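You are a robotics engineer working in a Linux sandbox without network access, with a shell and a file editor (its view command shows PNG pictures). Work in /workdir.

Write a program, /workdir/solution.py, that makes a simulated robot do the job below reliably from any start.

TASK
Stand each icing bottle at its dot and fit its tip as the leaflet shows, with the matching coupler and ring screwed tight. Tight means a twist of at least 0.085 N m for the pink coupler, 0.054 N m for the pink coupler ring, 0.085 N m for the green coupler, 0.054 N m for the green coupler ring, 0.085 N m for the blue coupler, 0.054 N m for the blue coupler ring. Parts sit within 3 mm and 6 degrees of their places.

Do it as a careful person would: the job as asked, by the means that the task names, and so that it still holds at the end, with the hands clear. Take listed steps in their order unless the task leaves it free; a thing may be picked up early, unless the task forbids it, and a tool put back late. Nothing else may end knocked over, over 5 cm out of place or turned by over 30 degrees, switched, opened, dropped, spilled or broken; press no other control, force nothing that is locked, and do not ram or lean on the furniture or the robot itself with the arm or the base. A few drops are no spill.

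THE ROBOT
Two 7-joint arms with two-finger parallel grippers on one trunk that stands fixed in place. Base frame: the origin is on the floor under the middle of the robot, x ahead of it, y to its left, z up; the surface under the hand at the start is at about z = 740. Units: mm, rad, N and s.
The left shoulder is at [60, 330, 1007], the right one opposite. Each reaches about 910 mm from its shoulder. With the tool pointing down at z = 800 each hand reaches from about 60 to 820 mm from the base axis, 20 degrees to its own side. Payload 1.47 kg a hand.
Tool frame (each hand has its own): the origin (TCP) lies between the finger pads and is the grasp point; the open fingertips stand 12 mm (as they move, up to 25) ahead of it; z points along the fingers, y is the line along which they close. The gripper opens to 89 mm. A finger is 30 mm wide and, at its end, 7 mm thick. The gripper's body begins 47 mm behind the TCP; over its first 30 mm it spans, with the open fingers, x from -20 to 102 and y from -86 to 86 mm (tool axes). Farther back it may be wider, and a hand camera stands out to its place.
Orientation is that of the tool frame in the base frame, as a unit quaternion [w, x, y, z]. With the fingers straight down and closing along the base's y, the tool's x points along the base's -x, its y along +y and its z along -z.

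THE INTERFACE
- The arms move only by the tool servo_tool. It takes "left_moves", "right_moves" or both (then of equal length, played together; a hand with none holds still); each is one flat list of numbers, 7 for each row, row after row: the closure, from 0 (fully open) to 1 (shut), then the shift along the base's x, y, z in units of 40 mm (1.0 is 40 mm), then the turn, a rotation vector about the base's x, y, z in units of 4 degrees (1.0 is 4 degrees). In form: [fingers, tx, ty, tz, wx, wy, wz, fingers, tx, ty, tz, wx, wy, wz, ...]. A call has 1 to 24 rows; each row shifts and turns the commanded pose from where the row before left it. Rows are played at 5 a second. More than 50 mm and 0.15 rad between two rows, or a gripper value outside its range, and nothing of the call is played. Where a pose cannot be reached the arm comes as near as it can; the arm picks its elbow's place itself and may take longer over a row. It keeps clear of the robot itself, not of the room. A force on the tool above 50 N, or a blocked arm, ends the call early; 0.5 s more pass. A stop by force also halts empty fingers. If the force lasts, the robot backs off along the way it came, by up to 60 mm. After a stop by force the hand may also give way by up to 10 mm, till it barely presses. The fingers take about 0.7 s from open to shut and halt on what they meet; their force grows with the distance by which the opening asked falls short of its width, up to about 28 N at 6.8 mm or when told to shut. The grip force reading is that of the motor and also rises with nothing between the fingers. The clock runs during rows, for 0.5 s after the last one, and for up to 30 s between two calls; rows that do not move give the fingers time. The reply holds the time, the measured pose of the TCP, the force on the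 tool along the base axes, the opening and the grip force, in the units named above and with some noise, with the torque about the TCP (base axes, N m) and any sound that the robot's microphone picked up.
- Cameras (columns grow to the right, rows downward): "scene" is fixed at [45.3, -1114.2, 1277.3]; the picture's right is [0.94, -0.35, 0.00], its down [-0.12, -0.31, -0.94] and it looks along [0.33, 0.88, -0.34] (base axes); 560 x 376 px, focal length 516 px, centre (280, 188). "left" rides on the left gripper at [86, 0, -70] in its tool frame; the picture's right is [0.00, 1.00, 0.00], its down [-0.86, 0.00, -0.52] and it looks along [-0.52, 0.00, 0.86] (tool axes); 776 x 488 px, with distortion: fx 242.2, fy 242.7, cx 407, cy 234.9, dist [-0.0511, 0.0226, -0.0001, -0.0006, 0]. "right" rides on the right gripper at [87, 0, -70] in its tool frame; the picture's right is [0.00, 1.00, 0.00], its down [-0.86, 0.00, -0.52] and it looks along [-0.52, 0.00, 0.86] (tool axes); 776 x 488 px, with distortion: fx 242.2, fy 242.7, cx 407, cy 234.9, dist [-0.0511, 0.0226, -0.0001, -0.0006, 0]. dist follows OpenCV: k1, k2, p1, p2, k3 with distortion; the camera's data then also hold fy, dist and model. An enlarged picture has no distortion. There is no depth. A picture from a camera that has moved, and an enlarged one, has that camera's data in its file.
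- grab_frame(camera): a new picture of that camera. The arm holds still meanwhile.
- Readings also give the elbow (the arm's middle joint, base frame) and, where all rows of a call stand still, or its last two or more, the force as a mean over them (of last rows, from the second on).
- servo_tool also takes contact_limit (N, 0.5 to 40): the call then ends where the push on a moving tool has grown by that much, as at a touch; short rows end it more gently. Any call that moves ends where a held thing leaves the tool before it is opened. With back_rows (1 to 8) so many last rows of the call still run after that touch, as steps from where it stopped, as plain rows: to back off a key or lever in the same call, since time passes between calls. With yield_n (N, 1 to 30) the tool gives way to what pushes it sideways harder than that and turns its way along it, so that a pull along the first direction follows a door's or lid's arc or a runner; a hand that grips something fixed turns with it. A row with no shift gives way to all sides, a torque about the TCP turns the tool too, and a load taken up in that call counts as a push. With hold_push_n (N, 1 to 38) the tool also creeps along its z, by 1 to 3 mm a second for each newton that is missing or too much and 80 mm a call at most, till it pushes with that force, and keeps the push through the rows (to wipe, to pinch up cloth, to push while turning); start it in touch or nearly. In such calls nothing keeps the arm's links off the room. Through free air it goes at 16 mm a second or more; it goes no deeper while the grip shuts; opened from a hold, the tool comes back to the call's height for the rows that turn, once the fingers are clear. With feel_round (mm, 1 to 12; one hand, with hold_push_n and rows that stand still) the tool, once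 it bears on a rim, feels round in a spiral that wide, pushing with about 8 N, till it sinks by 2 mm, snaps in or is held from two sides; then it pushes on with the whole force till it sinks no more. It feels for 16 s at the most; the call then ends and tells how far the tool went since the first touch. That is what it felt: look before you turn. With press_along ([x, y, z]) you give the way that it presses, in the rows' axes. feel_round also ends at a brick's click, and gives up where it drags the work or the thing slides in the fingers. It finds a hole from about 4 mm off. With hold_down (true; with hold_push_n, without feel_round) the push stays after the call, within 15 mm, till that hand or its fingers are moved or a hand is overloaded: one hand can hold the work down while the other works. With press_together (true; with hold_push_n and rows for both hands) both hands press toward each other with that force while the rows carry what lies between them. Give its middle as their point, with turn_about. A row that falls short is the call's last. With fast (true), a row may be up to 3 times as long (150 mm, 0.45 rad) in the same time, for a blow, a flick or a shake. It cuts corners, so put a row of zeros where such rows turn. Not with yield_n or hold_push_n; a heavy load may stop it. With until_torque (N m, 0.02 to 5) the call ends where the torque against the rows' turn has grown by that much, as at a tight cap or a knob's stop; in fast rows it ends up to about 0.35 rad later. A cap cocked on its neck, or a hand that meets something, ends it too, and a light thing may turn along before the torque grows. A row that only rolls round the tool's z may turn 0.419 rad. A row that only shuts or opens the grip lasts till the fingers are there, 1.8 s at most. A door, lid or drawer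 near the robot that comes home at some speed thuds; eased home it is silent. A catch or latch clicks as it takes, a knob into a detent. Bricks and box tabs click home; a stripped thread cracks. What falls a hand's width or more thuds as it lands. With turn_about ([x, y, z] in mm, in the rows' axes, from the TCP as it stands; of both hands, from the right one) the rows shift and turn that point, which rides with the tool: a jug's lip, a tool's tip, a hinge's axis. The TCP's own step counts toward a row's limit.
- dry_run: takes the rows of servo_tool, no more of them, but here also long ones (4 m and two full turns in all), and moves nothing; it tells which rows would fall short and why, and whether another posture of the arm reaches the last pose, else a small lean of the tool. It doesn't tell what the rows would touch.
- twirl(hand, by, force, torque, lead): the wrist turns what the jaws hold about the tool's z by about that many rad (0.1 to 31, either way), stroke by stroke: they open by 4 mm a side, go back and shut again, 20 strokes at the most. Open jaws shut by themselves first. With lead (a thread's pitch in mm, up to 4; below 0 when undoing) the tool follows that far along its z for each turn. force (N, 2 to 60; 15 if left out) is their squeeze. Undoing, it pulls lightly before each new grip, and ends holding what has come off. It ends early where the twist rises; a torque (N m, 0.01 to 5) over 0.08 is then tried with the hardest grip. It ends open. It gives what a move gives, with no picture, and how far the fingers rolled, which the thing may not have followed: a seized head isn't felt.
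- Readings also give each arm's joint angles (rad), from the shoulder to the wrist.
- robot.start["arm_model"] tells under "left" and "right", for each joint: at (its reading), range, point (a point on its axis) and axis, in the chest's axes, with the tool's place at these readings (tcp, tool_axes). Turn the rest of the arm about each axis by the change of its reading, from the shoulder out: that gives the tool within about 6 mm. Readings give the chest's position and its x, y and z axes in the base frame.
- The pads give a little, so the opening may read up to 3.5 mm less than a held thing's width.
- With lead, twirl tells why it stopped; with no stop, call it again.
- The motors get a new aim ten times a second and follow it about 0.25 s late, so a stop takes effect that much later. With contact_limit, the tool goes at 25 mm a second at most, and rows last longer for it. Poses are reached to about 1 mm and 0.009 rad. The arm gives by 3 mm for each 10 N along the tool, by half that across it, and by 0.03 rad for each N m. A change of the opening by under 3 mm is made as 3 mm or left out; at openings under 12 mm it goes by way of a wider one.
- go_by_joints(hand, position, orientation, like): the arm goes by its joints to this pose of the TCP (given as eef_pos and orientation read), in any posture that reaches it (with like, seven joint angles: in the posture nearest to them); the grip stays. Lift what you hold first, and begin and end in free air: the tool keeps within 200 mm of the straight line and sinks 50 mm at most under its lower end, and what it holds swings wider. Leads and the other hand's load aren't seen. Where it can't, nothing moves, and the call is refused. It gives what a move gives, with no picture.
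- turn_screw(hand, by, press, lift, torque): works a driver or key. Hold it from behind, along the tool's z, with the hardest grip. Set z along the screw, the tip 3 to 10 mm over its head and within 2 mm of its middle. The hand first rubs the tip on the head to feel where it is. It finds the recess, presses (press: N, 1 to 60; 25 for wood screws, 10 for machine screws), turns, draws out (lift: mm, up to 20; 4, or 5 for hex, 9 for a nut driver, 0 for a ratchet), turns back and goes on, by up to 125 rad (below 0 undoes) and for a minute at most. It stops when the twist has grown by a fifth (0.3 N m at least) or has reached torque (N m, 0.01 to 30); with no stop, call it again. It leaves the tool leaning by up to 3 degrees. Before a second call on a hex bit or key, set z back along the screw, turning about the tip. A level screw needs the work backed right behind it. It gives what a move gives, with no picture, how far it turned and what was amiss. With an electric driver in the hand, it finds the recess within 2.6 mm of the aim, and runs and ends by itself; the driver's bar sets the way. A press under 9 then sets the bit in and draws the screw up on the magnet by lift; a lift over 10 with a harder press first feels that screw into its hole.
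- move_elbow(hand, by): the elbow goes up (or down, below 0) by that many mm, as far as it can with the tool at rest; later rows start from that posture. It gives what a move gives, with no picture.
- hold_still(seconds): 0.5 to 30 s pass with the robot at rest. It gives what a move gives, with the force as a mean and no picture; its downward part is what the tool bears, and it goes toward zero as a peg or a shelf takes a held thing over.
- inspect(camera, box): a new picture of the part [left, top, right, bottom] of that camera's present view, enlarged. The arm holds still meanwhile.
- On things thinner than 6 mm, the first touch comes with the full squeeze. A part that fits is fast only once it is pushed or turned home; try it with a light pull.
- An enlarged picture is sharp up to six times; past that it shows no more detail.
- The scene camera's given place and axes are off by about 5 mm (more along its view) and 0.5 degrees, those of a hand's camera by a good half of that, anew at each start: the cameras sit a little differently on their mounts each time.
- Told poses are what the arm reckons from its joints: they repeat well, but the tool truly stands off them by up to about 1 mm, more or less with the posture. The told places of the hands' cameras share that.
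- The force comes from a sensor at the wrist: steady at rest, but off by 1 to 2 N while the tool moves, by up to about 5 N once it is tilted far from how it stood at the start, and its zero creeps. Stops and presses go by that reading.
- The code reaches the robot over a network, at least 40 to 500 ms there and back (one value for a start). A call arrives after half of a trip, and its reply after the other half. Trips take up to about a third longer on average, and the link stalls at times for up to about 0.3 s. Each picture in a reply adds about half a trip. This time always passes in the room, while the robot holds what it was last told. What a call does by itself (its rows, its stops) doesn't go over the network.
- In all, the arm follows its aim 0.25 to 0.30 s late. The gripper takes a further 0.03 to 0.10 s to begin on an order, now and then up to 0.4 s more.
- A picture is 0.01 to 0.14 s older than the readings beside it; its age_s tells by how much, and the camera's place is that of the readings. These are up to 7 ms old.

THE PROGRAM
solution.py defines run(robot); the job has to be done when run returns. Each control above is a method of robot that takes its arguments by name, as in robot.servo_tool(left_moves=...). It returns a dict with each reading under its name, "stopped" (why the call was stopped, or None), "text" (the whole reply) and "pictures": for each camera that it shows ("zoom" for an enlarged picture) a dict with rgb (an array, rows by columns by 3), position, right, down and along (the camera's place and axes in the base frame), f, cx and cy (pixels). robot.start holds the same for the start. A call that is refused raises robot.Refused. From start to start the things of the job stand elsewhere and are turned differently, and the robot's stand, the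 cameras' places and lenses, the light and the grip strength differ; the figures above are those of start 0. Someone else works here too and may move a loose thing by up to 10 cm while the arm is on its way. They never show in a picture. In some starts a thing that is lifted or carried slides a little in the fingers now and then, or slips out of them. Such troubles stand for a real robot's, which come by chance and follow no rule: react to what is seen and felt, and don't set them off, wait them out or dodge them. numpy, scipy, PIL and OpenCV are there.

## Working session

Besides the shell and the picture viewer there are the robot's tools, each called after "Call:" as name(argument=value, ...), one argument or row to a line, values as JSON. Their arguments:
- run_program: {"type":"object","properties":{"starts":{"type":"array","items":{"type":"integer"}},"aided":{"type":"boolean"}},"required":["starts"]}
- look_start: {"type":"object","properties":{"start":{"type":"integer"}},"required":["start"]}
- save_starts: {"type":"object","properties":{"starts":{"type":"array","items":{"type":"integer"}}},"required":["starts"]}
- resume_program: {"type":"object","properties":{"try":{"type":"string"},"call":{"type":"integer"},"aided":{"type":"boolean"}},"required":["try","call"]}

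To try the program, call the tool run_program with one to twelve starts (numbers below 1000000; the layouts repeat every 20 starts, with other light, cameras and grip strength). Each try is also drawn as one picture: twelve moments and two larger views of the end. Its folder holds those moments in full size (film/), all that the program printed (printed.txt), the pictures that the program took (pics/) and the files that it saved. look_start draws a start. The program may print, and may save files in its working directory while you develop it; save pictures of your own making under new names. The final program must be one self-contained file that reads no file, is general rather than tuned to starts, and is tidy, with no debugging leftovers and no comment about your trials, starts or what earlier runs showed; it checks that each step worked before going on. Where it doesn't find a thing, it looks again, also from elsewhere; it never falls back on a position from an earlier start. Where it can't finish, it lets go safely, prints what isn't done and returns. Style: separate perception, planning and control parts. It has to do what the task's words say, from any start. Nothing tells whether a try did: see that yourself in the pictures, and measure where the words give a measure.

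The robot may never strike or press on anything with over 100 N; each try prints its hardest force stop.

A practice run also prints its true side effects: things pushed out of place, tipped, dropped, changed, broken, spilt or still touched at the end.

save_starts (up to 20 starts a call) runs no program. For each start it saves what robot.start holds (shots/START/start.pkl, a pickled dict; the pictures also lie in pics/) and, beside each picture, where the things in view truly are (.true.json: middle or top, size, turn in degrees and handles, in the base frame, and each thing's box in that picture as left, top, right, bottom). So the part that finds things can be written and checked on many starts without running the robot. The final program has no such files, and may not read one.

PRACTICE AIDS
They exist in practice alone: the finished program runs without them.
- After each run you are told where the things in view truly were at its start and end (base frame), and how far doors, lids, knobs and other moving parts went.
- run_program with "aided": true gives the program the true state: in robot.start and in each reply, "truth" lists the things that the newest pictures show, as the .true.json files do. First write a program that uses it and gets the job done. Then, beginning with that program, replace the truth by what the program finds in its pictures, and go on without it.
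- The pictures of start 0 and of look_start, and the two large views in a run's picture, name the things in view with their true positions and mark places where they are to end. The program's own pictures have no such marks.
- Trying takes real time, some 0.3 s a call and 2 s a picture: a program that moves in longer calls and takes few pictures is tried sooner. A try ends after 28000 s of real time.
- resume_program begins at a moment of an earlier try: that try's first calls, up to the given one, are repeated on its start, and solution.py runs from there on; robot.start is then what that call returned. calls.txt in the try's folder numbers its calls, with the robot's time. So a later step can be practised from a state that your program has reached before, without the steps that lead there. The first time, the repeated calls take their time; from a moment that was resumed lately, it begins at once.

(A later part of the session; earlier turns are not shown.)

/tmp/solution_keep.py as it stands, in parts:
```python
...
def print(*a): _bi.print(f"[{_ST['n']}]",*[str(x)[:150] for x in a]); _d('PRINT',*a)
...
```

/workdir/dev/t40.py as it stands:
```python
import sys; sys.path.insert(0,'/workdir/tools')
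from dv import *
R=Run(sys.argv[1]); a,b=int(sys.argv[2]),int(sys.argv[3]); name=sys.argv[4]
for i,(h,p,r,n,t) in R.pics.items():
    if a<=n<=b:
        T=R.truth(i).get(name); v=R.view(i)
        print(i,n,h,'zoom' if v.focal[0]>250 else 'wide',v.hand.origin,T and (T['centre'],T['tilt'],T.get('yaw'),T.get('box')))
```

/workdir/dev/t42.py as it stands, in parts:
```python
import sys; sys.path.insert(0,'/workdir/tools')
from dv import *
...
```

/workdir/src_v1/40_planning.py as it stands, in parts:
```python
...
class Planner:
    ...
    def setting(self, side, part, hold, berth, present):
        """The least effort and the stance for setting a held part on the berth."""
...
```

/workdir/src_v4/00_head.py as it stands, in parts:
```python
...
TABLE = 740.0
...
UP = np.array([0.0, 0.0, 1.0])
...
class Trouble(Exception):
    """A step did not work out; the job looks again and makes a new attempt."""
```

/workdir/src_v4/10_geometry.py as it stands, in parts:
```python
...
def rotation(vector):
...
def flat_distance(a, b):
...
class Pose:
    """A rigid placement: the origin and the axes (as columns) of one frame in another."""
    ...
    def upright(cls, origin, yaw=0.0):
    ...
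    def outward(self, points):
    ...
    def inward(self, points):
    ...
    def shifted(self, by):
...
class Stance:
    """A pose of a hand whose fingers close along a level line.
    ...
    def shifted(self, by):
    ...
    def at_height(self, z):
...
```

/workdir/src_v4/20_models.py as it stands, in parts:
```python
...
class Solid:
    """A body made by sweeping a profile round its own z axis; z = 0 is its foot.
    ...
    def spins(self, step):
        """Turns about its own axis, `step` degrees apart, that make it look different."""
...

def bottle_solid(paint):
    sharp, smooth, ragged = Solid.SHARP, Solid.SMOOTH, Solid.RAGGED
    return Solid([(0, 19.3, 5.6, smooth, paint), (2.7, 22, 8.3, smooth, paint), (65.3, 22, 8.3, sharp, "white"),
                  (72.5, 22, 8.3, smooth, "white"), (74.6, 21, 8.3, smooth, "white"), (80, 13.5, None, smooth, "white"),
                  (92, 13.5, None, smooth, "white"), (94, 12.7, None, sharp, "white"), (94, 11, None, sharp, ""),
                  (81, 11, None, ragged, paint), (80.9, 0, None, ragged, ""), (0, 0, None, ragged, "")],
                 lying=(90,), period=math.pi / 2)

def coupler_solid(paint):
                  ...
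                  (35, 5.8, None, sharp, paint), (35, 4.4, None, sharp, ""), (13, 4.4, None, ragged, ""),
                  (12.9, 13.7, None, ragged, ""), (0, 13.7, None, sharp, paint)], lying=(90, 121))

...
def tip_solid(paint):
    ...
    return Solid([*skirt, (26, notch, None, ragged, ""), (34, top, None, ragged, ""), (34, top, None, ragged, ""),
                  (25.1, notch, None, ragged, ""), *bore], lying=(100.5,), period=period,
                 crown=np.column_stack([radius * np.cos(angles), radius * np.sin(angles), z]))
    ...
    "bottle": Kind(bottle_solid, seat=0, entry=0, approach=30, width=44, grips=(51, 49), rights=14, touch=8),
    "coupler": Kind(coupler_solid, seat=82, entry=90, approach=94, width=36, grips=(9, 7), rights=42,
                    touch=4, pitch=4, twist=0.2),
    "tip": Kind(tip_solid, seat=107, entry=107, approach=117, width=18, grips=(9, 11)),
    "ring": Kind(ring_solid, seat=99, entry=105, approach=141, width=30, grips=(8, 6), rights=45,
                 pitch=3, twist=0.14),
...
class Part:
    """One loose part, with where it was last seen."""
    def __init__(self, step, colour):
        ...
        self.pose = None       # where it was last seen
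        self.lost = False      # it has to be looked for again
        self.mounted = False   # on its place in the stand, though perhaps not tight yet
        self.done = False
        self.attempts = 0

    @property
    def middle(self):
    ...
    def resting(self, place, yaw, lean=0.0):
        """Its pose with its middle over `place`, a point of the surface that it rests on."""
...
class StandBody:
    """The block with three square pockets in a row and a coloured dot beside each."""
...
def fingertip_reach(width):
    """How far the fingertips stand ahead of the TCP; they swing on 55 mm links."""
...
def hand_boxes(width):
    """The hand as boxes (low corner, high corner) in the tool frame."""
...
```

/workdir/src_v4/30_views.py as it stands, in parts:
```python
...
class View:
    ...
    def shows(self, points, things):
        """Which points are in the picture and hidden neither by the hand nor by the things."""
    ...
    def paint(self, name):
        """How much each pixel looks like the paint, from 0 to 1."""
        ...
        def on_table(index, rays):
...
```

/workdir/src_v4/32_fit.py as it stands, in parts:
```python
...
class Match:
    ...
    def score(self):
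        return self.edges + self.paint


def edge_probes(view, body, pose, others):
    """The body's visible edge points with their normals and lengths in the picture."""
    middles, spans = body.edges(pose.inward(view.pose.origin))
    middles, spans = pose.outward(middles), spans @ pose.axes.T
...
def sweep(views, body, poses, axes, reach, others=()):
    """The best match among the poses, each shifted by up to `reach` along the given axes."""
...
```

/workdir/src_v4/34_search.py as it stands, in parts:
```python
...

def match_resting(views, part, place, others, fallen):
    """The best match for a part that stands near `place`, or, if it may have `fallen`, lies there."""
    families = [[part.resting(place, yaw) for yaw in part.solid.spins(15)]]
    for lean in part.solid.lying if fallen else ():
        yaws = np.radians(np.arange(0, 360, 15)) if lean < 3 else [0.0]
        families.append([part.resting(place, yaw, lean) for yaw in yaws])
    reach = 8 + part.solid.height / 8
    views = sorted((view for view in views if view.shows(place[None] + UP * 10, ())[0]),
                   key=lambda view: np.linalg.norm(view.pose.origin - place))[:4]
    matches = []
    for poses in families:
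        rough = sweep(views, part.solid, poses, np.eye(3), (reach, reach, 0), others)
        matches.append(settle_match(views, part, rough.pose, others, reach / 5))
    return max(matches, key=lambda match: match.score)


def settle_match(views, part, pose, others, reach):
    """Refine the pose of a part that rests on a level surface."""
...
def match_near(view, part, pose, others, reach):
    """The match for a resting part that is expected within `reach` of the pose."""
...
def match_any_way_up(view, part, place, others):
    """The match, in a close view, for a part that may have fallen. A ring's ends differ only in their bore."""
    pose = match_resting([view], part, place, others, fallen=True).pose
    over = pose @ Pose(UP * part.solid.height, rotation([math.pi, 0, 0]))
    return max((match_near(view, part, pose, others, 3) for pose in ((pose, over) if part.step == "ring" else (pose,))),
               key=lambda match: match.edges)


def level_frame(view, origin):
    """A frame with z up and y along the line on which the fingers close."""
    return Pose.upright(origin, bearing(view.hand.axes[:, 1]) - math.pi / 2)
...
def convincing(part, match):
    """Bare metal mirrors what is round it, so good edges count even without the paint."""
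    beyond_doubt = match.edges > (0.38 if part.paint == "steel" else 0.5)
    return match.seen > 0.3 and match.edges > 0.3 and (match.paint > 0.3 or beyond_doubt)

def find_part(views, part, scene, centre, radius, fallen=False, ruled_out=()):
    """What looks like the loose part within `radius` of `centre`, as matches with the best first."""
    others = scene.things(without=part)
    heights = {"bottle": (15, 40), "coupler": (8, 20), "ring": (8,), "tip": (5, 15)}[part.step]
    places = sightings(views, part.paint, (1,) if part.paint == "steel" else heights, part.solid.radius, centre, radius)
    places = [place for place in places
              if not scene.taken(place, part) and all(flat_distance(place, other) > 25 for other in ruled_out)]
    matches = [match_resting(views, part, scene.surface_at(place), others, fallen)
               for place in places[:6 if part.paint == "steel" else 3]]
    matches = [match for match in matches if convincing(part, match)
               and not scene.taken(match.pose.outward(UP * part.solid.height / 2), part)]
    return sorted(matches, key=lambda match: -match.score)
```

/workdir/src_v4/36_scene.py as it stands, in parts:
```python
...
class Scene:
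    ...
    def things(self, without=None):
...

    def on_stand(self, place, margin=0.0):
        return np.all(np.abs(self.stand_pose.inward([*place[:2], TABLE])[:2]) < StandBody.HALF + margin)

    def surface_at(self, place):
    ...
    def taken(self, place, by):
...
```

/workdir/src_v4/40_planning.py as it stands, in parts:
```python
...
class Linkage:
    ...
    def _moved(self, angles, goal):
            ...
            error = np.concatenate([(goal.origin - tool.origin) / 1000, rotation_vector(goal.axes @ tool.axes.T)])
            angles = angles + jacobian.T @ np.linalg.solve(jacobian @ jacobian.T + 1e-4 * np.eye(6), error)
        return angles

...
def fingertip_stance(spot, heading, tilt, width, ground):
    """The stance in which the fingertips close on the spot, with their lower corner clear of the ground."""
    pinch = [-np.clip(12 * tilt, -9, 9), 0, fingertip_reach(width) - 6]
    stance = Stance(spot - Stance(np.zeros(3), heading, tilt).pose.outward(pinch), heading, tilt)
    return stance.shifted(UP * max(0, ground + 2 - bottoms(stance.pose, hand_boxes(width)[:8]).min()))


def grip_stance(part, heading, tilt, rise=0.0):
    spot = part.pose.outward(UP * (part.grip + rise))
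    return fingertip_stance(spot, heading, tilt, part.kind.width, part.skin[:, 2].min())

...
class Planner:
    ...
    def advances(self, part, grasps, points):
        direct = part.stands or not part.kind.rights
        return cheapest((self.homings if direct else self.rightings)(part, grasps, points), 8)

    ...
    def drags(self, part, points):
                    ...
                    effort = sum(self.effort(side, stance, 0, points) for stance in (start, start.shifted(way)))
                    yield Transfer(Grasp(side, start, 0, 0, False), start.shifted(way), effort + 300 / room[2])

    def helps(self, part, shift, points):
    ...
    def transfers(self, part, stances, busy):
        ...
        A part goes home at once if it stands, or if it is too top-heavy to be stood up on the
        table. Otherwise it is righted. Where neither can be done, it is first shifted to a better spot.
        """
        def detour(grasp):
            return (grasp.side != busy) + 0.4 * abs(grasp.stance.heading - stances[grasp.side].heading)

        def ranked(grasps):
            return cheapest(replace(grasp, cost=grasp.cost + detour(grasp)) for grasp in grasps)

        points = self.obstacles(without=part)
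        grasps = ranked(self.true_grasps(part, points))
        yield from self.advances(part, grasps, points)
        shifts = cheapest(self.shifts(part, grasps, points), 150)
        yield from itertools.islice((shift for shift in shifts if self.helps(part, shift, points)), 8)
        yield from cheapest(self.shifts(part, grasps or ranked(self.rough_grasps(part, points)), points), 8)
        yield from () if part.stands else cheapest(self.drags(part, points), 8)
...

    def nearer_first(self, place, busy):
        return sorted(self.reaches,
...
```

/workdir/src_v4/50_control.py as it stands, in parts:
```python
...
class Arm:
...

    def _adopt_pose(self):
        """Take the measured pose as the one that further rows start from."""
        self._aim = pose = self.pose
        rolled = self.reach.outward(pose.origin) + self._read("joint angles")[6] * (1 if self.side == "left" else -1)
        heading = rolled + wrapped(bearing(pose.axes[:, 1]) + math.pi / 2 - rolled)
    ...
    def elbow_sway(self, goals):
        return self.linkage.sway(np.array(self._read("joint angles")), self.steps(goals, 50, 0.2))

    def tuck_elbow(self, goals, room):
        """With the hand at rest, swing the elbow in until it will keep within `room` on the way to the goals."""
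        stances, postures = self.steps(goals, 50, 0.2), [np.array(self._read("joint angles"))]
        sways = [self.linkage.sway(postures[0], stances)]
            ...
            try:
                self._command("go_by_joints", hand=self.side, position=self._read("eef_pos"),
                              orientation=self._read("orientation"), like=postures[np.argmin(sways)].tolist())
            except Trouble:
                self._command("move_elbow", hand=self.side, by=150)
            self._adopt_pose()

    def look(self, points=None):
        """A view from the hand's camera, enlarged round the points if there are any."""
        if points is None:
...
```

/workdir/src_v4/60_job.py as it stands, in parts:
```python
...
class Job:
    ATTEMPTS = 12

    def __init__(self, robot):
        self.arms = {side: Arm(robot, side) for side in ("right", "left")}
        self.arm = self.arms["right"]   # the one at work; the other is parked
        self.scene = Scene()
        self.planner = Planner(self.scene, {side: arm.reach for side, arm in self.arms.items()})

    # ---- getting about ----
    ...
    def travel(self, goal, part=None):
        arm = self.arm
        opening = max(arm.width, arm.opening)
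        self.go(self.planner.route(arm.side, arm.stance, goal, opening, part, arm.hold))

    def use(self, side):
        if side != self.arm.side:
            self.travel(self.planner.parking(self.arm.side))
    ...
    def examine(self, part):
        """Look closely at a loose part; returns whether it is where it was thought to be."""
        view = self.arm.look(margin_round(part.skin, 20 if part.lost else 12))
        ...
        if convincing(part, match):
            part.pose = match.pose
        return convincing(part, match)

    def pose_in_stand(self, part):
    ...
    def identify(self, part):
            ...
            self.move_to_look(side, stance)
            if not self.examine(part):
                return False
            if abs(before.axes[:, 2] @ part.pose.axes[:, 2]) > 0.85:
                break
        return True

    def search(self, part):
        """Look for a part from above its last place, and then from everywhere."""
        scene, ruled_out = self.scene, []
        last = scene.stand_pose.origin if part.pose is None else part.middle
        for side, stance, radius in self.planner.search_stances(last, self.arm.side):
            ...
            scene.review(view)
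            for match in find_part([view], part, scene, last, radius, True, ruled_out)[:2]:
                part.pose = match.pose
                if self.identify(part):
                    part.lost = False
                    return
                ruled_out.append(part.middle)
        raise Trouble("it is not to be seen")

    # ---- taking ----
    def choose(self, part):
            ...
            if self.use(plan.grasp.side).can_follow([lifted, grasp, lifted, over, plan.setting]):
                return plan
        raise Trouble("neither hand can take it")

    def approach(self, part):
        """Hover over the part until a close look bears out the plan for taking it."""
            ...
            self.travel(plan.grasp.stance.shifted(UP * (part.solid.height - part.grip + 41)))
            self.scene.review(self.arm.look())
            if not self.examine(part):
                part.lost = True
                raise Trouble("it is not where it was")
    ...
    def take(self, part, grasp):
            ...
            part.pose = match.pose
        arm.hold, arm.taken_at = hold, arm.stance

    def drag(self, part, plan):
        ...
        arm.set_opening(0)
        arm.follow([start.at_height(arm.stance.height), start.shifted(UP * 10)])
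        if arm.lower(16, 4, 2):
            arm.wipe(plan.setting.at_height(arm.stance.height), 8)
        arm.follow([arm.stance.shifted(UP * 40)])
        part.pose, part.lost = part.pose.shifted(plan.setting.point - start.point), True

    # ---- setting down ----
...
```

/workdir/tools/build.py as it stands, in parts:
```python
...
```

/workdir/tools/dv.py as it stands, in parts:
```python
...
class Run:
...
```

```bash
cd /workdir; cat > /tmp/e1.py <<'E'
import sys; sys.path.insert(0,'/workdir/tools'); from ed import sub
# models
sub('20','lying=(90,), period=math.pi / 2)','lying=(90, 180), period=math.pi / 2)')
sub('20','lying=(90, 121))','lying=(90, 122, 180))')
sub('20','lying=(100.5,), period=period,','lying=(100.5, 180), period=period,')
sub('20','grips=(9, 7), rights=42,','grips=(9, 8), rights=32,')
sub('20','rights=45,','rights=40,')
sub('20','''        self.lost = False      # it has to be looked for again
''','''        self.lost = False      # it has to be looked for again
        self.askew = False     # it was found in none of its resting poses, but propped up or on an edge
''')
sub('20','''        self.attempts = 0
''','''        self.attempts = 0
        self.grasps = []       # those that have been tried
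''')
# search
sub('34','''    """The match, in a close view, for a part that may have fallen. A ring's ends differ only in their bore."""
    pose = match_resting([view], part, place, others, fallen=True).pose
    over = pose @ Pose(UP * part.solid.height, rotation([math.pi, 0, 0]))
    return max((match_near(view, part, pose, others, 3) for pose in ((pose, over) if part.step == "ring" else (pose,))),
               key=lambda match: match.edges)
''','''    """The match, in a close view, for a part that may have fallen.

    A ring, and the coloured length of a lying bottle, look much the same end for end.
    """
    poses = [match_resting([view], part, place, others, fallen=True).pose]
    if part.step == "ring" or (part.step == "bottle" and 0.5 < poses[0].lean < 2.6):
        poses.append(poses[0] @ Pose(UP * min(part.solid.height, BOTTLE_FILL), rotation([math.pi, 0, 0])))
    return max((match_near(view, part, pose, others, 3) for pose in poses), key=lambda match: match.edges)
''')
sub('20','''def bottle_solid(paint):
    sharp, smooth, ragged = Solid.SHARP, Solid.SMOOTH, Solid.RAGGED
    return Solid([(0, 19.3, 5.6, smooth, paint), (2.7, 22, 8.3, smooth, paint), (65.3, 22, 8.3, sharp, "white"),
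''','''BOTTLE_FILL = 65.3


def bottle_solid(paint):
    sharp, smooth, ragged = Solid.SHARP, Solid.SMOOTH, Solid.RAGGED
    return Solid([(0, 19.3, 5.6, smooth, paint), (2.7, 22, 8.3, smooth, paint), (BOTTLE_FILL, 22, 8.3, sharp, "white"),
''')
sub('34','''    """Bare metal mirrors what is round it, so good edges count even without the paint."""
    beyond_doubt = match.edges > (0.38 if part.paint == "steel" else 0.5)
''','''    """Bare metal mirrors what is round it, so good edges make up for a lack of the paint."""
    beyond_doubt = match.edges > 0.38 if part.paint == "steel" else match.edges + match.paint / 1.5 > 0.5
''')
sub('34','''    """What looks like the loose part within `radius` of `centre`, as matches with the best first."""''',
'''    """What looks like the loose part within `radius` of `centre`, as matches with the best first.

    Of a part that may have `fallen`, and so may be askew, the paint alone will do.
    """''')
sub('34','''    places = [place for place in places
              if not scene.taken(place, part) and all(flat_distance(place, other) > 25 for other in ruled_out)]
''','''    places = [place for place in places if scene.on_table(place) and not scene.taken(place, part)
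              and all(flat_distance(place, other) > 25 for other in ruled_out)]
''')
sub('34','''    matches = [match for match in matches if convincing(part, match)
''','''    matches = [match for match in matches if (convincing(part, match) or (fallen and match.painted))
''')
sub('32','''        return self.edges + self.paint
''','''        return self.edges + self.paint

    @property
    def painted(self):
        return self.paint > 0.65 and self.seen > 0.5
''')
sub('36','''    def on_stand(self, place, margin=0.0):
        return np.all(np.abs(self.stand_pose.inward([*place[:2], TABLE])[:2]) < StandBody.HALF + margin)
''','''    def on_table(self, place):
        """What lies beyond the table or the foot of the leaflet is no part, whatever it looks like."""
        return not len(self.bare) or np.linalg.norm(self.bare[:, :2] - place[:2], axis=1).min() < 90

    def on_stand(self, place):
        return np.all(np.abs(self.stand_pose.inward([*place[:2], TABLE])[:2]) < StandBody.HALF)
''')
# planning
sub('40','''    """The stance in which the fingertips close on the spot, with their lower corner clear of the ground."""
    pinch = [-np.clip(12 * tilt, -9, 9), 0, fingertip_reach(width) - 6]
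    stance = Stance(spot - Stance(np.zeros(3), heading, tilt).pose.outward(pinch), heading, tilt)
    return stance.shifted(UP * max(0, ground + 2 - bottoms(stance.pose, hand_boxes(width)[:8]).min()))
''','''    """The stance in which the fingertips close on the spot, with their lower corner clear of the ground."""
    for aside in np.clip(12 * tilt, -9, 9) * np.array([0, 0.3, 0.6, 1]):
        pinch = [-aside, 0, fingertip_reach(width) - 6]
        stance = Stance(spot - Stance(np.zeros(3), heading, tilt).pose.outward(pinch), heading, tilt)
        short = ground + 2 - bottoms(stance.pose, hand_boxes(width)[:8]).min()
        if short <= 0:
            return stance
    return stance.shifted(UP * short)
''')
sub('40','''        direct = part.stands or not part.kind.rights
''','''        direct = part.stands or (part.lies and not part.kind.rights)
''')
sub('40','''                    yield Transfer(Grasp(side, start, 0, 0, False), start.shifted(way), effort + 300 / room[2])
''','''                    lengthwise = part.solid.square * abs(way @ part.pose.axes[:, 2]) / 3   # would not tip it
                    cost = effort + 300 / room[2] + lengthwise
                    yield Transfer(Grasp(side, start, 0, 0, False), start.shifted(way), cost)
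''')
sub('40','''        table. Otherwise it is righted. Where neither can be done, it is first shifted to a better spot.
''','''        table. Otherwise it is righted. Where neither can be done, it is first shifted to a better spot.
        One that is askew is first drawn down flat.
''')
sub('40','''        points = self.obstacles(without=part)
        grasps = ranked(self.true_grasps(part, points))
''','''        points = self.obstacles(without=part)
        if part.askew:
            yield from cheapest(self.drags(part, points), 8)
            return
        grasps = ranked(self.true_grasps(part, points))
''')
sub('40','''            angles = angles + jacobian.T @ np.linalg.solve(jacobian @ jacobian.T + 1e-4 * np.eye(6), error)
''','''            angles = angles + jacobian.T @ np.linalg.solve(jacobian @ jacobian.T + 1e-3 * np.eye(6), error)
''')
E
python /tmp/e1.py; grep -n "on_stand\|rights" src/*.py; cat src/00_head.py
```

```text
src/20_models.py:180:    rights: float = 0   # the lean (degrees) from which it drops back onto its foot, if it does
src/20_models.py:187:    "bottle": Kind(bottle_solid, seat=0, entry=0, approach=30, width=44, grips=(51, 49), rights=14, touch=8),
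src/20_models.py:188:    "coupler": Kind(coupler_solid, seat=82, entry=90, approach=94, width=36, grips=(9, 8), rights=32,
src/20_models.py:191:    "ring": Kind(ring_solid, seat=99, entry=105, approach=141, width=30, grips=(8, 6), rights=40,
src/36_scene.py:68:    def on_stand(self, place):
src/36_scene.py:72:        return np.array([place[0], place[1], TABLE + (StandBody.TOP if self.on_stand(place) else 0)])
src/40_planning.py:259:        leans = np.radians([0, part.kind.rights / 2, part.kind.rights] if part.lies else [90, 100, 110])
src/40_planning.py:266:        direct = part.stands or (part.lies and not part.kind.rights)
"""Stand three icing bottles at their dots and fit each with its coupler, tip and ring.

The file has five parts: geometry, models of the things, perception, planning and control,
followed by the job that ties them together. Lengths are in mm, angles in rad.
"""
import copy
import itertools
import math
from dataclasses import dataclass, replace

import cv2
import numpy as np
from scipy.optimize import least_squares
from scipy.spatial import cKDTree
from scipy.spatial.transform import Rotation

TABLE = 740.0
FULL_OPENING = 88.9
EYE = np.array([86.0, 0.0, -70.0])   # the place of a hand's camera in the tool frame
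UP = np.array([0.0, 0.0, 1.0])
COLOURS = ("pink", "green", "blue")
LEAFLET_TIPS = {"pink": "gold", "green": "copper", "blue": "steel"}
LEAFLET_STEPS = ("bottle", "coupler", "tip", "ring")


class Trouble(Exception):
    """A step did not work out; the job looks again and makes a new attempt."""
```

```bash
cd /workdir; cat > /tmp/e2.py <<'E'
import sys; sys.path.insert(0,'/workdir/tools'); from ed import sub
sub('20','rights=40,','rights=45,')
sub('20','''        self.grasps = []       # those that have been tried
''','''        self.misses = []       # the grasps that have failed since it was last moved
''')
sub('40','''        if part.askew:
            yield from cheapest(self.drags(part, points), 8)
            return
        grasps = ranked(self.true_grasps(part, points))
''','''        if part.askew or (len(part.misses) > 2 and not part.stands):
            yield from cheapest(self.drags(part, points), 8)
        grasps = [] if part.askew else ranked(self.true_grasps(part, points))
''')
sub('40','''        One that is askew is first drawn down flat.
''','''        One that is askew, or lies so that the fingers keep missing it, is first drawn aside.
''')
sub('40','''        def detour(grasp):
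            return (grasp.side != busy) + 0.4 * abs(grasp.stance.heading - stances[grasp.side].heading)

        def ranked(grasps):
            return cheapest(replace(grasp, cost=grasp.cost + detour(grasp)) for grasp in grasps)
''','''        def extra(grasp):
            detour = (grasp.side != busy) + 0.4 * abs(grasp.stance.heading - stances[grasp.side].heading)
            return detour + 4 * sum(map(grasp.resembles, part.misses))

        def ranked(grasps):
            return cheapest(replace(grasp, cost=grasp.cost + extra(grasp)) for grasp in grasps)
''')
sub('40','''    def nearer_first(self, place, busy):''','''    def plumb(self, side):
        """A stance high over the table in which the upper arm stands about upright."""
        shoulder = self.reaches[side].shoulder
        heading = -0.5 * np.sign(shoulder[1])
        return Stance(shoulder + rotation([0, 0, heading]) @ [425, 0, TABLE + 300 - shoulder[2]], heading)

    def nearer_first(self, place, busy):''')
sub('50','''    def _adopt_pose(self):''','''    @property
    def angles(self):
        return np.array(self._read("joint angles"))

    @property
    def wound(self):
        """Whether the two swivels of the shoulder have drifted against each other toward their stops."""
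        return max(abs(self.angles[[0, 2]])) > 2.2

    def _adopt_pose(self):''')
sub('50','self._read("joint angles")[6] * (1','self.angles[6] * (1')
sub('50','''        return self.linkage.sway(np.array(self._read("joint angles")), self.steps(goals, 50, 0.2))
''','''        return self.linkage.sway(self.angles, self.steps(goals, 25, 0.15))

    def _take_posture(self, angles):
        """With the hand where it is, bring the joints near these angles."""
        try:
            self._command("go_by_joints", hand=self.side, position=self._read("eef_pos"),
                          orientation=self._read("orientation"), like=angles.tolist())
        except Trouble:
            self._command("move_elbow", hand=self.side, by=150)
        self._adopt_pose()

    def unwind(self):
        """Turn the shoulder's swivels back; with an upright upper arm this hardly moves the hand."""
        self._command("move_elbow", hand=self.side, by=150)
        self._take_posture(self.angles * [0, 0, 0, 1, 0, 1, 0])
''')
sub('50','''self.steps(goals, 50, 0.2), [np.array(self._read("joint angles"))]''','''self.steps(goals, 25, 0.15), [self.angles]''')
sub('50','''            try:
                self._command("go_by_joints", hand=self.side, position=self._read("eef_pos"),
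                              orientation=self._read("orientation"), like=postures[np.argmin(sways)].tolist())
            except Trouble:
                self._command("move_elbow", hand=self.side, by=150)
            self._adopt_pose()

    def look''','''            self._take_posture(postures[np.argmin(sways)])

    def look''')
sub('60','''        opening = max(arm.width, arm.opening)
''','''        opening = max(arm.width, arm.opening)
        if arm.wound and not part:
            self.go(self.planner.route(arm.side, arm.stance, self.planner.plumb(arm.side), opening))
            arm.unwind()
''')
sub('60','''        """Look closely at a loose part; returns whether it is where it was thought to be."""''','''        """Look closely at a loose part; returns its match, which gives its pose if it convinces."""''')
sub('60','''            part.pose = match.pose
        return convincing(part, match)
''','''            part.pose = match.pose
        return match
''')
sub('60','''            if not self.examine(part):
                return False
            if abs(before.axes[:, 2] @ part.pose.axes[:, 2]) > 0.85:
                break
        return True
''','''            match = self.examine(part)
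            if abs(before.axes[:, 2] @ part.pose.axes[:, 2]) > 0.85:
                break
        return match
''')
sub('60','''        scene, ruled_out = self.scene, []
''','''        scene, doubtful = self.scene, []
''')
sub('60','''            for match in find_part([view], part, scene, last, radius, True, ruled_out)[:2]:
                part.pose = match.pose
                if self.identify(part):
                    part.lost = False
                    return
                ruled_out.append(part.middle)
        raise Trouble("it is not to be seen")
''','''            for sighting in find_part([view], part, scene, last, radius, True, [place for place, _ in doubtful])[:2]:
                part.pose = sighting.pose
                match = self.identify(part)
                if convincing(part, match):
                    part.lost = part.askew = False
                    return
                doubtful.append((part.middle, match))
        painted = [match for _, match in doubtful if match.painted]
        if not painted:
            raise Trouble("it is not to be seen")
        part.pose, part.lost, part.askew = max(painted, key=lambda match: match.score).pose, False, True
''')
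sub('60','''                return plan
        raise Trouble("neither hand can take it")
''','''                return plan
        part.lost = True
        raise Trouble("neither hand can take it")
''')
sub('60','''            self.scene.review(self.arm.look())
            if not self.examine(part):
''','''            if part.askew:
                return plan
            self.scene.review(self.arm.look())
            if not convincing(part, self.examine(part)):
''')
sub('60','''        arm = self.arm
        self.straddle(part, grasp.stance, grasp.opening)
''','''        arm = self.arm
        part.misses.append(grasp)
        self.straddle(part, grasp.stance, grasp.opening)
''')
sub('60','''        arm.hold, arm.taken_at = hold, arm.stance
''','''        arm.hold, arm.taken_at, part.misses = hold, arm.stance, []
''')
sub('60','''        arm.follow([start.at_height(arm.stance.height), start.shifted(UP * 10)])
        if arm.lower(16, 4, 2):
''','''        arm.follow([start.at_height(arm.stance.height), start.shifted(UP * 25)])
        if arm.lower(32, 4, 2):
''')
sub('60','''        part.pose, part.lost = part.pose.shifted(plan.setting.point - start.point), True
''','''        part.pose, part.lost, part.misses = part.pose.shifted(plan.setting.point - start.point), True, []
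''')
sub('60','ATTEMPTS = 12','ATTEMPTS = 16')
E
python /tmp/e2.py; cat > dev/t46.py <<'E'
"""offline search on logged wide views, then close views"""
import sys; sys.path.insert(0,'/workdir/tools')
from dv import *
def go(d,key,wide,close):
    R=Run(d); print('==',d,key)
    e=[e for e in R.episodes if e['pic']<=wide[0] and e['part']==key and e['f']!='match_seated'][-1]
    sc,part=scene_of(R,e); name=tname(*key)
    for i in wide:
        v=R.view(i); t=R.truth(i).get(name)
        if not t: continue
        ms=find_part([v],part,sc,np.array(t['centre']),200,True)
        print(i,'wide',t['centre'],t['tilt'],[(np.round(m.pose.outward(UP*part.solid.height/2)-t['centre']).tolist(),round(math.degrees(m.pose.lean)),f'{m.edges:.2f} {m.paint:.2f} {m.seen:.2f}') for m in ms])
    for i in close:
        v=R.view(i); t=R.truth(i).get(name); e=[e for e in R.episodes if e['pic']==i][0]
        mid=Pose(*e['pose']).outward(UP*part.solid.height/2)
        m=match_any_way_up(v,part,sc.surface_at(mid),sc.things(without=part))
        print(i,'close',t['tilt'],np.round(m.pose.outward(UP*part.solid.height/2)-t['centre'],1),round(math.degrees(m.pose.lean)),f'{m.edges:.2f} {m.paint:.2f} {m.seen:.2f}')
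go('runs/033_start563',('tip','pink'),[96,98,99,101,102],[97])
go('runs/033_start576',('bottle','green'),[45,50,51,52,53],[46,48])
go('runs/033_start576',('coupler','pink'),[203,212,221],[204,206,213,222,224])
go('runs/033_start572',('ring','pink'),[187,188,189,190],[191])
E
python dev/t46.py; python dev/t40.py runs/033_start574 93 130 "green icing bottle"; python dev/t40.py runs/033_start576 186 215 "green icing bottle"
```

```text
== runs/033_start563 ('tip', 'pink')
96 wide [633.0, -133.0, 757.0] 180 [([2.0, -13.0, 0.0], 0, '0.31 0.73 0.91')]
98 wide [633.0, -133.0, 757.0] 180 [([6.0, -8.0, 0.0], 0, '0.33 0.62 0.93')]
99 wide [633.0, -133.0, 757.0] 180 [([7.0, -6.0, 0.0], 0, '0.70 0.30 0.39')]
101 wide [633.0, -133.0, 757.0] 180 [([5.0, 2.0, 0.0], 180, '0.35 0.66 0.91')]
102 wide [633.0, -133.0, 757.0] 180 [([7.0, -3.0, -9.0], 101, '0.38 0.68 0.72')]
97 close 180 [-2.4  0.1 -8.7] 101 0.17 0.76 0.98
== runs/033_start576 ('bottle', 'green')
45 wide [460.0, -101.0, 762.0] 90 [([-27.0, -6.0, 0.0], 90, '0.51 0.61 0.99')]
50 wide [431.0, -108.0, 787.0] 180 [([-20.0, -6.0, 0.0], 180, '0.43 0.81 0.93')]
51 wide [431.0, -108.0, 787.0] 180 [([5.0, -6.0, 0.0], 180, '0.28 0.81 0.93')]
52 wide [431.0, -108.0, 787.0] 180 [([5.0, -15.0, 0.0], 180, '0.45 0.79 0.94')]
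53 wide [431.0, -108.0, 787.0] 180 []
46 close 90 [-0.1  0.7  0. ] 90 0.69 0.67 0.99
48 close 90 [0.6 0.6 0. ] 90 0.65 0.91 0.93
== runs/033_start576 ('coupler', 'pink')
203 wide [462.0, 221.0, 757.0] 180 [([0.0, 1.0, 0.0], 180, '0.68 0.96 0.85')]
212 wide [462.0, 221.0, 757.0] 180 [([-1.0, 1.0, 0.0], 180, '0.70 0.83 0.91')]
221 wide [462.0, 221.0, 757.0] 180 [([-1.0, 1.0, 0.0], 180, '0.69 0.81 0.92')]
204 close 180 [-0.1  0.1  0.5] 180 0.52 0.96 0.86
206 close 180 [0.  0.3 0.5] 180 0.51 0.98 0.86
213 close 180 [0.2 0.5 0.5] 180 0.55 0.97 0.86
222 close 180 [0.4 0.6 0.5] 180 0.55 0.98 0.86
224 close 180 [-0.7  0.4  0.5] 180 0.64 0.97 0.97
== runs/033_start572 ('ring', 'pink')
187 wide [500.0, -133.0, 754.0] 34 []
188 wide [500.0, -133.0, 754.0] 34 []
189 wide [500.0, -133.0, 754.0] 34 [([0.0, 1.0, -8.0], 0, '0.59 0.97 0.98')]
190 wide [500.0, -133.0, 754.0] 34 [([3.0, 1.0, -8.0], 0, '0.58 0.95 0.94')]
191 close 34 [-1.8 -2.7 -7.5] 180 0.27 0.97 0.97
28 99 right wide [ 500.  -117.9  965.9] ([524.0, 219.0, 768.0], 90, 29.0, None)
29 100 right zoom [ 500.  -117.9  965.9] ([524.0, 219.0, 768.0], 90, 29.0, None)
30 101 right zoom [ 500.  -117.9  965.9] ([524.0, 219.0, 768.0], 90, 29.0, None)
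31 105 left wide [555.1 117.3 960.3] ([524.0, 219.0, 768.0], 90, 29.0, None)
32 107 left zoom [519.9 220.3 880.2] ([524.0, 219.0, 768.0], 90, 29.0, None)
33 109 left wide [555.6 118.2 989.8] ([524.0, 219.0, 768.0], 90, 29.0, None)
34 112 left wide [555.9 118.5 990.2] ([524.0, 219.0, 768.0], 90, 29.0, None)
35 115 left wide [ 460.4  229.9 1000.3] ([524.0, 219.0, 768.0], 90, 29.0, None)
36 118 right zoom [ 654.9 -258.9  980.2] ([524.0, 219.0, 768.0], 90, 29.0, None)
37 121 left wide [481.2 129.  931.2] ([524.0, 219.0, 768.0], 90, 29.0, None)
38 123 left wide [451.2 249.2 901. ] ([524.0, 219.0, 768.0], 90, 29.0, None)
39 125 left wide [481.4 199.4 991.9] ([524.0, 219.0, 768.0], 90, 29.0, None)
40 127 left wide [461.7 299.7 940.8] ([524.0, 219.0, 768.0], 90, 29.0, None)
41 129 left zoom [523.8 215.6 880.1] ([524.0, 219.0, 768.0], 90, 29.0, None)
50 192 right wide [ 430.6 -107.5  958. ] ([431.0, -108.0, 787.0], 180, 103.0, None)
51 194 right zoom [ 404.3 -111.8  878.2] ([431.0, -108.0, 787.0], 180, 103.0, None)
52 196 right wide [ 430.7 -106.7  988.6] ([431.0, -108.0, 787.0], 180, 103.0, None)
53 198 right zoom [367.6 -74.5 837.9] ([431.0, -108.0, 787.0], 180, 103.0, None)
54 200 right wide [ 431.2 -108.4  987.6] ([431.0, -108.0, 787.0], 180, 103.0, None)
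55 202 right zoom [350.4 -40.9 837.9] ([431.0, -108.0, 787.0], 180, 103.0, None)
56 204 right wide [ 460.8 -231.2  998.5] ([431.0, -108.0, 787.0], 180, 103.0, None)
57 206 right zoom [439.4 -84.7 878.6] ([431.0, -108.0, 787.0], 180, 103.0, None)
58 208 right wide [ 480.3 -130.6  928.7] ([431.0, -108.0, 787.0], 180, 103.0, None)
59 210 right wide [ 450.3 -250.8  899.1] ([431.0, -108.0, 787.0], 180, 103.0, None)
60 212 right wide [ 480.7 -200.7  989.7] ([431.0, -108.0, 787.0], 180, 103.0, None)
61 214 right wide [ 461.  -300.7  939.3] ([431.0, -108.0, 787.0], 180, 103.0, None)
```

```bash
cd /workdir; cat > dev/t47.py <<'E'
import sys; sys.path.insert(0,'/workdir/tools')
from dv import *
ims=[]
def go(d,key,pics,lean,spin=0):
    R=Run(d); part=Part(*key); name=tname(*key)
    for i in pics:
        v=R.view(i); t=R.truth(i)[name]
        best=None
        for yaw in np.radians(np.arange(0,90,10) if lean==180 else [t['yaw']+90,t['yaw']-90]):
            p=part.resting([*t['centre'][:2],740],yaw,math.radians(lean))
            m=match_near(v,part,p,[],3)
            if best is None or m.score>best.score: best=m
        m=best; print(d,i,np.round(m.pose.outward(UP*part.solid.height/2)-t['centre'],1),f'{m.edges:.2f} {m.paint:.2f} {m.seen:.2f}')
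        ims.append(overlay(v,[(part.solid,m.pose)]))
go('runs/033_start563',('tip','pink'),[97],180)
go('runs/033_start576',('bottle','green'),[50,51,55],180)
go('runs/033_start574',('bottle','green'),[32,41],90)
mont(ims,'/workdir/view/a.png',3,.6)
E
python dev/t47.py
```

```text
runs/033_start563 97 [-0.4  1.1  0. ] 0.51 0.42 0.91
runs/033_start576 50 [-0.6  1.   0. ] 0.60 0.41 0.93
runs/033_start576 51 [-0.6  0.6  0. ] 0.63 0.72 0.93
runs/033_start576 55 [-0.7  0.5  0. ] 0.59 0.84 0.93
runs/033_start574 32 [-3.1 -3.1 -6. ] 0.25 0.88 0.99
runs/033_start574 41 [ 0.   0.1 -6. ] 0.19 0.93 0.98
```

View /workdir/view/a.png

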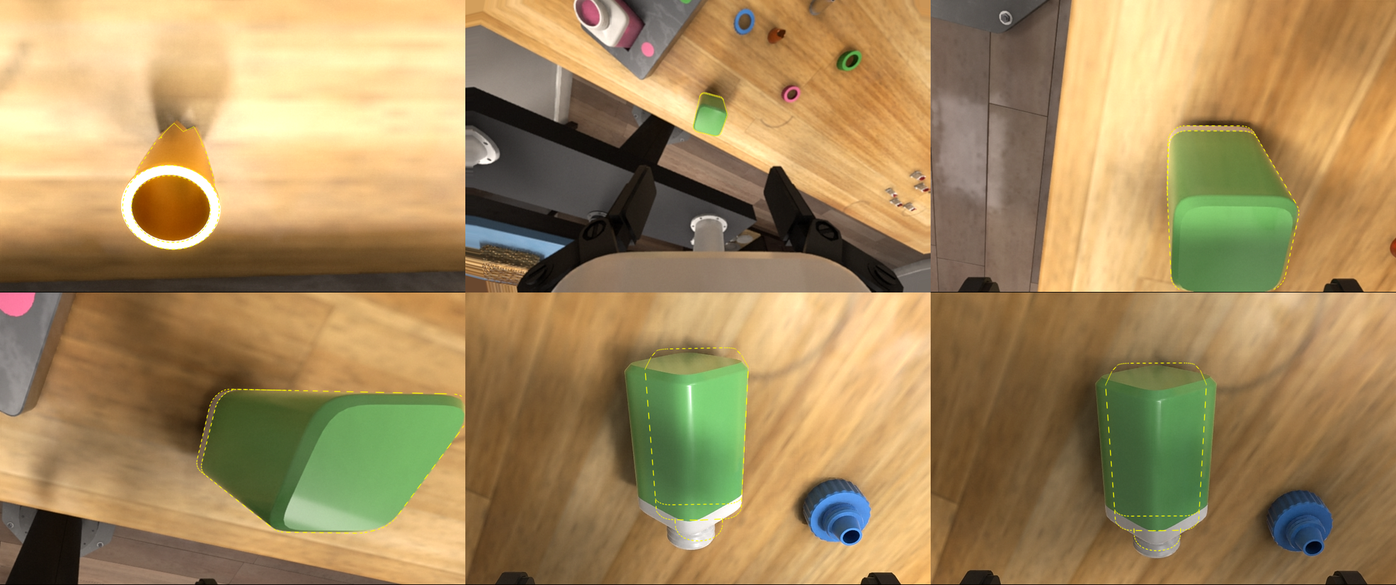

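```bash
cd /workdir; cat > /tmp/e3.py <<'E'
import sys; sys.path.insert(0,'/workdir/tools'); from ed import sub
sub('34','''def match_resting(views, part, place, others, fallen):
    """The best match for a part that stands near `place`, or, if it may have `fallen`, lies there."""
    families = [[part.resting(place, yaw) for yaw in part.solid.spins(15)]]
    for lean in part.solid.lying if fallen else ():
        yaws = np.radians(np.arange(0, 360, 15)) if lean < 3 else [0.0]
        families.append([part.resting(place, yaw, lean) for yaw in yaws])
    reach = 8 + part.solid.height / 8
    views = sorted((view for view in views if view.shows(place[None] + UP * 10, ())[0]),
                   key=lambda view: np.linalg.norm(view.pose.origin - place))[:4]
    matches = []
    for poses in families:
        rough = sweep(views, part.solid, poses, np.eye(3), (reach, reach, 0), others)
        matches.append(settle_match(views, part, rough.pose, others, reach / 5))
    return max(matches, key=lambda match: match.score)
''','''def resting_matches(views, part, place, others, fallen):
    """The match for a part that stands near `place` and, if it may have `fallen`, one for each way it can lie."""
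    views = sorted((view for view in views if view.shows(place[None] + UP * 10, ())[0]),
                   key=lambda view: np.linalg.norm(view.pose.origin - place))[:4]
    for lean in (0, *part.solid.lying) if fallen else (0,):
        yaws = np.radians(np.arange(0, 360, 15)) if 0 < lean < 3 else part.solid.spins(15)
        reach = 8 + part.solid.height / (8 if lean < 3 else 3.5)
        rough = sweep(views, part.solid, [part.resting(place, yaw, lean) for yaw in yaws], np.eye(3),
                      (reach, reach, 0), others)
        yield settle_match(views, part, rough.pose, others, reach / 5)
''')
sub('34','''    poses = [match_resting([view], part, place, others, fallen=True).pose]
    if part.step == "ring" or (part.step == "bottle" and 0.5 < poses[0].lean < 2.6):
        poses.append(poses[0] @ Pose(UP * min(part.solid.height, BOTTLE_FILL), rotation([math.pi, 0, 0])))
    return max((match_near(view, part, pose, others, 3) for pose in poses), key=lambda match: match.edges)
''','''    poses = [match.pose for match in resting_matches([view], part, place, others, fallen=True)]
    over = Pose(UP * min(part.solid.height, BOTTLE_FILL), rotation([math.pi, 0, 0]))
    poses += [pose @ over for pose in {"ring": poses, "bottle": poses[1:2]}.get(part.step, ())]
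    matches = [match_near(view, part, pose, others, 3) for pose in poses]
    return max(matches, key=lambda match: (match.seen > 0.3, match.edges + 0.3 * match.paint))
''')
sub('34','''    matches = [match_resting(views, part, scene.surface_at(place), others, fallen)
''','''    matches = [max(resting_matches(views, part, scene.surface_at(place), others, fallen), key=lambda m: m.score)
''')
E
python /tmp/e3.py; cat > dev/t48.py <<'E'
"""match_any_way_up on all logged close views of loose parts that were being identified"""
import sys; sys.path.insert(0,'/workdir/tools')
from dv import *
out=[]; k=int(sys.argv[1])
for d in sorted(glob.glob('runs/02[3-6]*')+glob.glob('runs/03[1-3]*'))[k::2]:
    try: R=Run(d)
    except Exception: continue
    by={}
    for e in R.episodes:
        if e['f']=='match_near' and e['truth']: by.setdefault((e['pic'],e['part']),[]).append(e)
    for (i,key),es in by.items():
        e=es[0]; t=e['truth']
        if len(es)<2 or t['centre'][2]>800: continue
        v,part,pose,others=R.episode(e)
        mid=pose.outward(UP*part.solid.height/2)
        if v.focal[0]<250 or flat_distance(mid,t['centre'])>35: continue
        sc,_=scene_of(R,e); place=sc.surface_at(mid)
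        poses=[m.pose for m in resting_matches([v],part,place,others,True)]
        over=Pose(UP*min(part.solid.height,BOTTLE_FILL),rotation([math.pi,0,0]))
        poses+=[p@over for p in {"ring":poses,"bottle":poses[1:2]}.get(part.step,())]
        ms=[match_near(v,part,p,others,3) for p in poses]
        out.append((d[5:],i,part.name,t['tilt'],t['centre'][2],[(np.linalg.norm(m.pose.outward(UP*part.solid.height/2)-t['centre']),math.degrees(m.pose.lean),m.edges,m.paint,m.seen) for m in ms]))
pickle.dump(out,open(f'/tmp/any{k}.pkl','wb'))
E
(OMP_NUM_THREADS=1 timeout 560 python dev/t48.py 0 & sleep 3; OMP_NUM_THREADS=1 timeout 560 python dev/t48.py 1; wait)
cat > dev/t49.py <<'E'
import pickle,numpy as np
O=pickle.load(open('/tmp/any0.pkl','rb'))+pickle.load(open('/tmp/any1.pkl','rb')); print(len(O))
for w in (0,.15,.3,.5,1):
    bad=[]
    for d,i,n,tilt,z,ms in O:
        m=max(ms,key=lambda m:(m[4]>.3,m[2]+w*m[3]))
        if not(m[0]<4 and abs(m[1]-tilt)<12): bad.append((d,i,n,tilt,z,np.round(m,2).tolist(),[np.round(x,2).tolist() for x in ms if x[0]<4 and abs(x[1]-tilt)<12][:1]))
    print(w,len(bad))
    if w==.3: B=bad
for b in B: print(*b)
E
python dev/t49.py
```

```text
285
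0 41
0.15 41
0.3 42
0.5 43
1 50
025_start447 54 green bottle 90 768.0 [6.71, 90.0, 0.27, 0.93, 0.97] []
025_start447 75 green bottle 90 768.0 [6.63, 90.0, 0.31, 0.94, 0.97] []
025_start447 77 green bottle 90 768.0 [6.69, 90.0, 0.2, 0.95, 1.0] []
025_start447 82 green bottle 90 768.0 [6.67, 90.0, 0.25, 0.92, 0.97] []
025_start447 104 green bottle 90 768.0 [6.51, 90.0, 0.31, 0.95, 0.97] []
025_start447 106 green bottle 90 768.0 [6.7, 90.0, 0.2, 0.95, 1.0] []
025_start447 111 green bottle 90 768.0 [6.64, 90.0, 0.25, 0.94, 0.97] []
025_start447 133 green bottle 90 768.0 [6.58, 90.0, 0.31, 0.94, 0.97] []
025_start447 135 green bottle 90 768.0 [6.81, 90.0, 0.21, 0.96, 1.0] []
025_start447 140 green bottle 90 768.0 [6.22, 90.0, 0.18, 0.95, 0.92] []
025_start447 147 green bottle 90 768.0 [6.49, 90.0, 0.29, 0.93, 0.97] []
025_start447 163 green bottle 90 768.0 [6.33, 90.0, 0.29, 0.93, 0.97] []
025_start447 196 green bottle 90 768.0 [6.44, 90.0, 0.3, 0.93, 0.97] []
033_start572 191 pink ring 34 754.0 [8.16, 180.0, 0.27, 0.97, 0.97] []
033_start576 53 green bottle 180 787.0 [51.89, 90.0, 0.27, 0.39, 0.98] []
033_start576 167 green bottle 180 787.0 [42.7, 90.0, 0.23, 0.85, 1.0] []
025_start449 18 pink bottle 90 762.0 [32.92, 180.0, 0.37, 0.8, 0.93] []
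026_start521 135 blue coupler 90 762.0 [5.55, 90.0, 0.29, 0.9, 0.85] []
026_start521 181 blue bottle 0 787.0 [40.14, 180.0, 0.33, 0.84, 0.9] [[0.41, 0.0, 0.42, 0.56, 0.88]]
026_start521 183 blue bottle 0 787.0 [42.64, 180.0, 0.3, 0.87, 0.88] [[0.99, 0.0, 0.27, 0.64, 0.9]]
026_start521 294 steel tip 114 749.0 [12.16, 105.5, 0.26, 0.02, 1.0] []
026_start521 430 steel tip 114 749.0 [4.05, 105.5, 0.19, 0.45, 1.0] []
033_start563 140 gold tip 180 757.0 [17.65, 0.0, 0.26, 0.87, 0.91] []
033_start574 32 green bottle 90 768.0 [8.1, 90.0, 0.25, 0.93, 0.99] []
033_start574 41 green bottle 90 768.0 [8.43, 90.0, 0.24, 0.93, 0.98] []
033_start574 50 green bottle 90 768.0 [6.37, 90.0, 0.27, 0.93, 0.99] []
033_start574 56 green bottle 90 768.0 [7.39, 90.0, 0.27, 0.91, 0.99] []
033_start574 65 green bottle 90 768.0 [8.28, 90.0, 0.25, 0.93, 0.98] []
033_start574 79 green bottle 90 768.0 [7.55, 90.0, 0.25, 0.91, 0.99] []
033_start574 87 green bottle 90 768.0 [8.29, 90.0, 0.25, 0.93, 0.98] []
033_start574 94 green bottle 90 768.0 [6.4, 90.0, 0.27, 0.93, 0.99] []
033_start574 100 green bottle 90 768.0 [7.52, 90.0, 0.25, 0.91, 0.99] []
033_start574 108 green bottle 90 768.0 [8.34, 90.0, 0.25, 0.93, 0.98] []
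033_start574 115 green bottle 90 768.0 [6.45, 90.0, 0.26, 0.92, 0.99] []
033_start574 121 green bottle 90 768.0 [7.25, 90.0, 0.26, 0.92, 0.99] []
033_start574 130 green bottle 90 768.0 [8.29, 90.0, 0.25, 0.92, 0.98] []
033_start574 139 green bottle 90 768.0 [6.37, 90.0, 0.27, 0.94, 0.99] []
033_start574 145 green bottle 90 768.0 [8.23, 90.0, 0.24, 0.93, 0.99] []
033_start574 153 green bottle 90 768.0 [8.36, 90.0, 0.25, 0.93, 0.98] []
033_start574 176 green bottle 90 768.0 [7.22, 90.0, 0.26, 0.92, 1.0] []
033_start574 181 green bottle 90 768.0 [8.31, 90.0, 0.25, 0.92, 0.98] []
033_start579 53 pink coupler 0 793.0 [36.76, 180.0, 0.27, 1.0, 0.78] []
```

```bash
cd /workdir; sed -i 's/match.edges + 0.3 \* match.paint/match.edges + 0.15 * match.paint/' src/34_search.py; cat > dev/t50.py <<'E'
import sys; sys.path.insert(0,'/workdir/tools')
from dv import *
ims=[]
for d,i in (('025_start449',18),('026_start521',181),('026_start521',183),('033_start579',53),('033_start563',140),('026_start521',135)):
    R=Run('runs/'+d); e=[e for e in R.episodes if e['pic']==i][0]
    v,part,pose,others=R.episode(e); sc,_=scene_of(R,e); mid=pose.outward(UP*part.solid.height/2)
    m=match_any_way_up(v,part,sc.surface_at(mid),others); print(d,i,mid-e['truth']['centre'],math.degrees(m.pose.lean),m.edges)
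    ims.append(overlay(v,[(part.solid,m.pose)]))
mont(ims,'/workdir/view/a.png',3,.6)
O=pickle.load(open('/tmp/any0.pkl','rb'))+pickle.load(open('/tmp/any1.pkl','rb')); G={}
for d,i,n,tilt,z,ms in O:
    m=max(ms,key=lambda m:(m[4]>.3,m[2]+.15*m[3]))
    if m[0]<4 and abs(m[1]-tilt)<12: G.setdefault((n if 'tip' in n else n.split()[1],round(m[1]/30)),[]).append(m[2])
for k,a in sorted(G.items()): print(k,len(a),np.percentile(a,[0,10,50]))
E
python dev/t50.py
```

```text
025_start449 18 [-10.09 -28.92   0.  ] 180.0 0.37272132330844454
026_start521 181 [-13.54   8.5  -25.  ] 0.0 0.4171664790346233
026_start521 183 [ -6.39 -11.65 -25.  ] 180.0 0.3016306360898219
033_start579 53 [-18.78  17.36 -39.02] 180.0 0.2716215259990823
033_start563 140 [-12.28   0.63   0.  ] 0.0 0.25728958608303354
026_start521 135 [-0.96 -1.4  -4.3 ] 90.0 0.2866374728923363
('bottle', 0) 32 [0.41 0.43 0.63]
('bottle', 3) 30 [0.35 0.55 0.63]
('bottle', 6) 8 [0.31 0.37 0.58]
('copper tip', 0) 8 [0.56 0.58 0.61]
('copper tip', 3) 5 [0.38 0.44 0.57]
('coupler', 0) 19 [0.61 0.62 0.65]
('coupler', 4) 51 [0.44 0.48 0.52]
('coupler', 6) 10 [0.48 0.48 0.52]
('gold tip', 0) 5 [0.59 0.6  0.63]
('gold tip', 3) 5 [0.54 0.54 0.55]
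('gold tip', 6) 11 [0.5  0.56 0.61]
('ring', 0) 20 [0.64 0.71 0.74]
('ring', 3) 11 [0.59 0.66 0.74]
('ring', 6) 9 [0.67 0.68 0.71]
('steel tip', 0) 7 [0.55 0.56 0.6 ]
('steel tip', 4) 13 [0.2  0.23 0.5 ]
```

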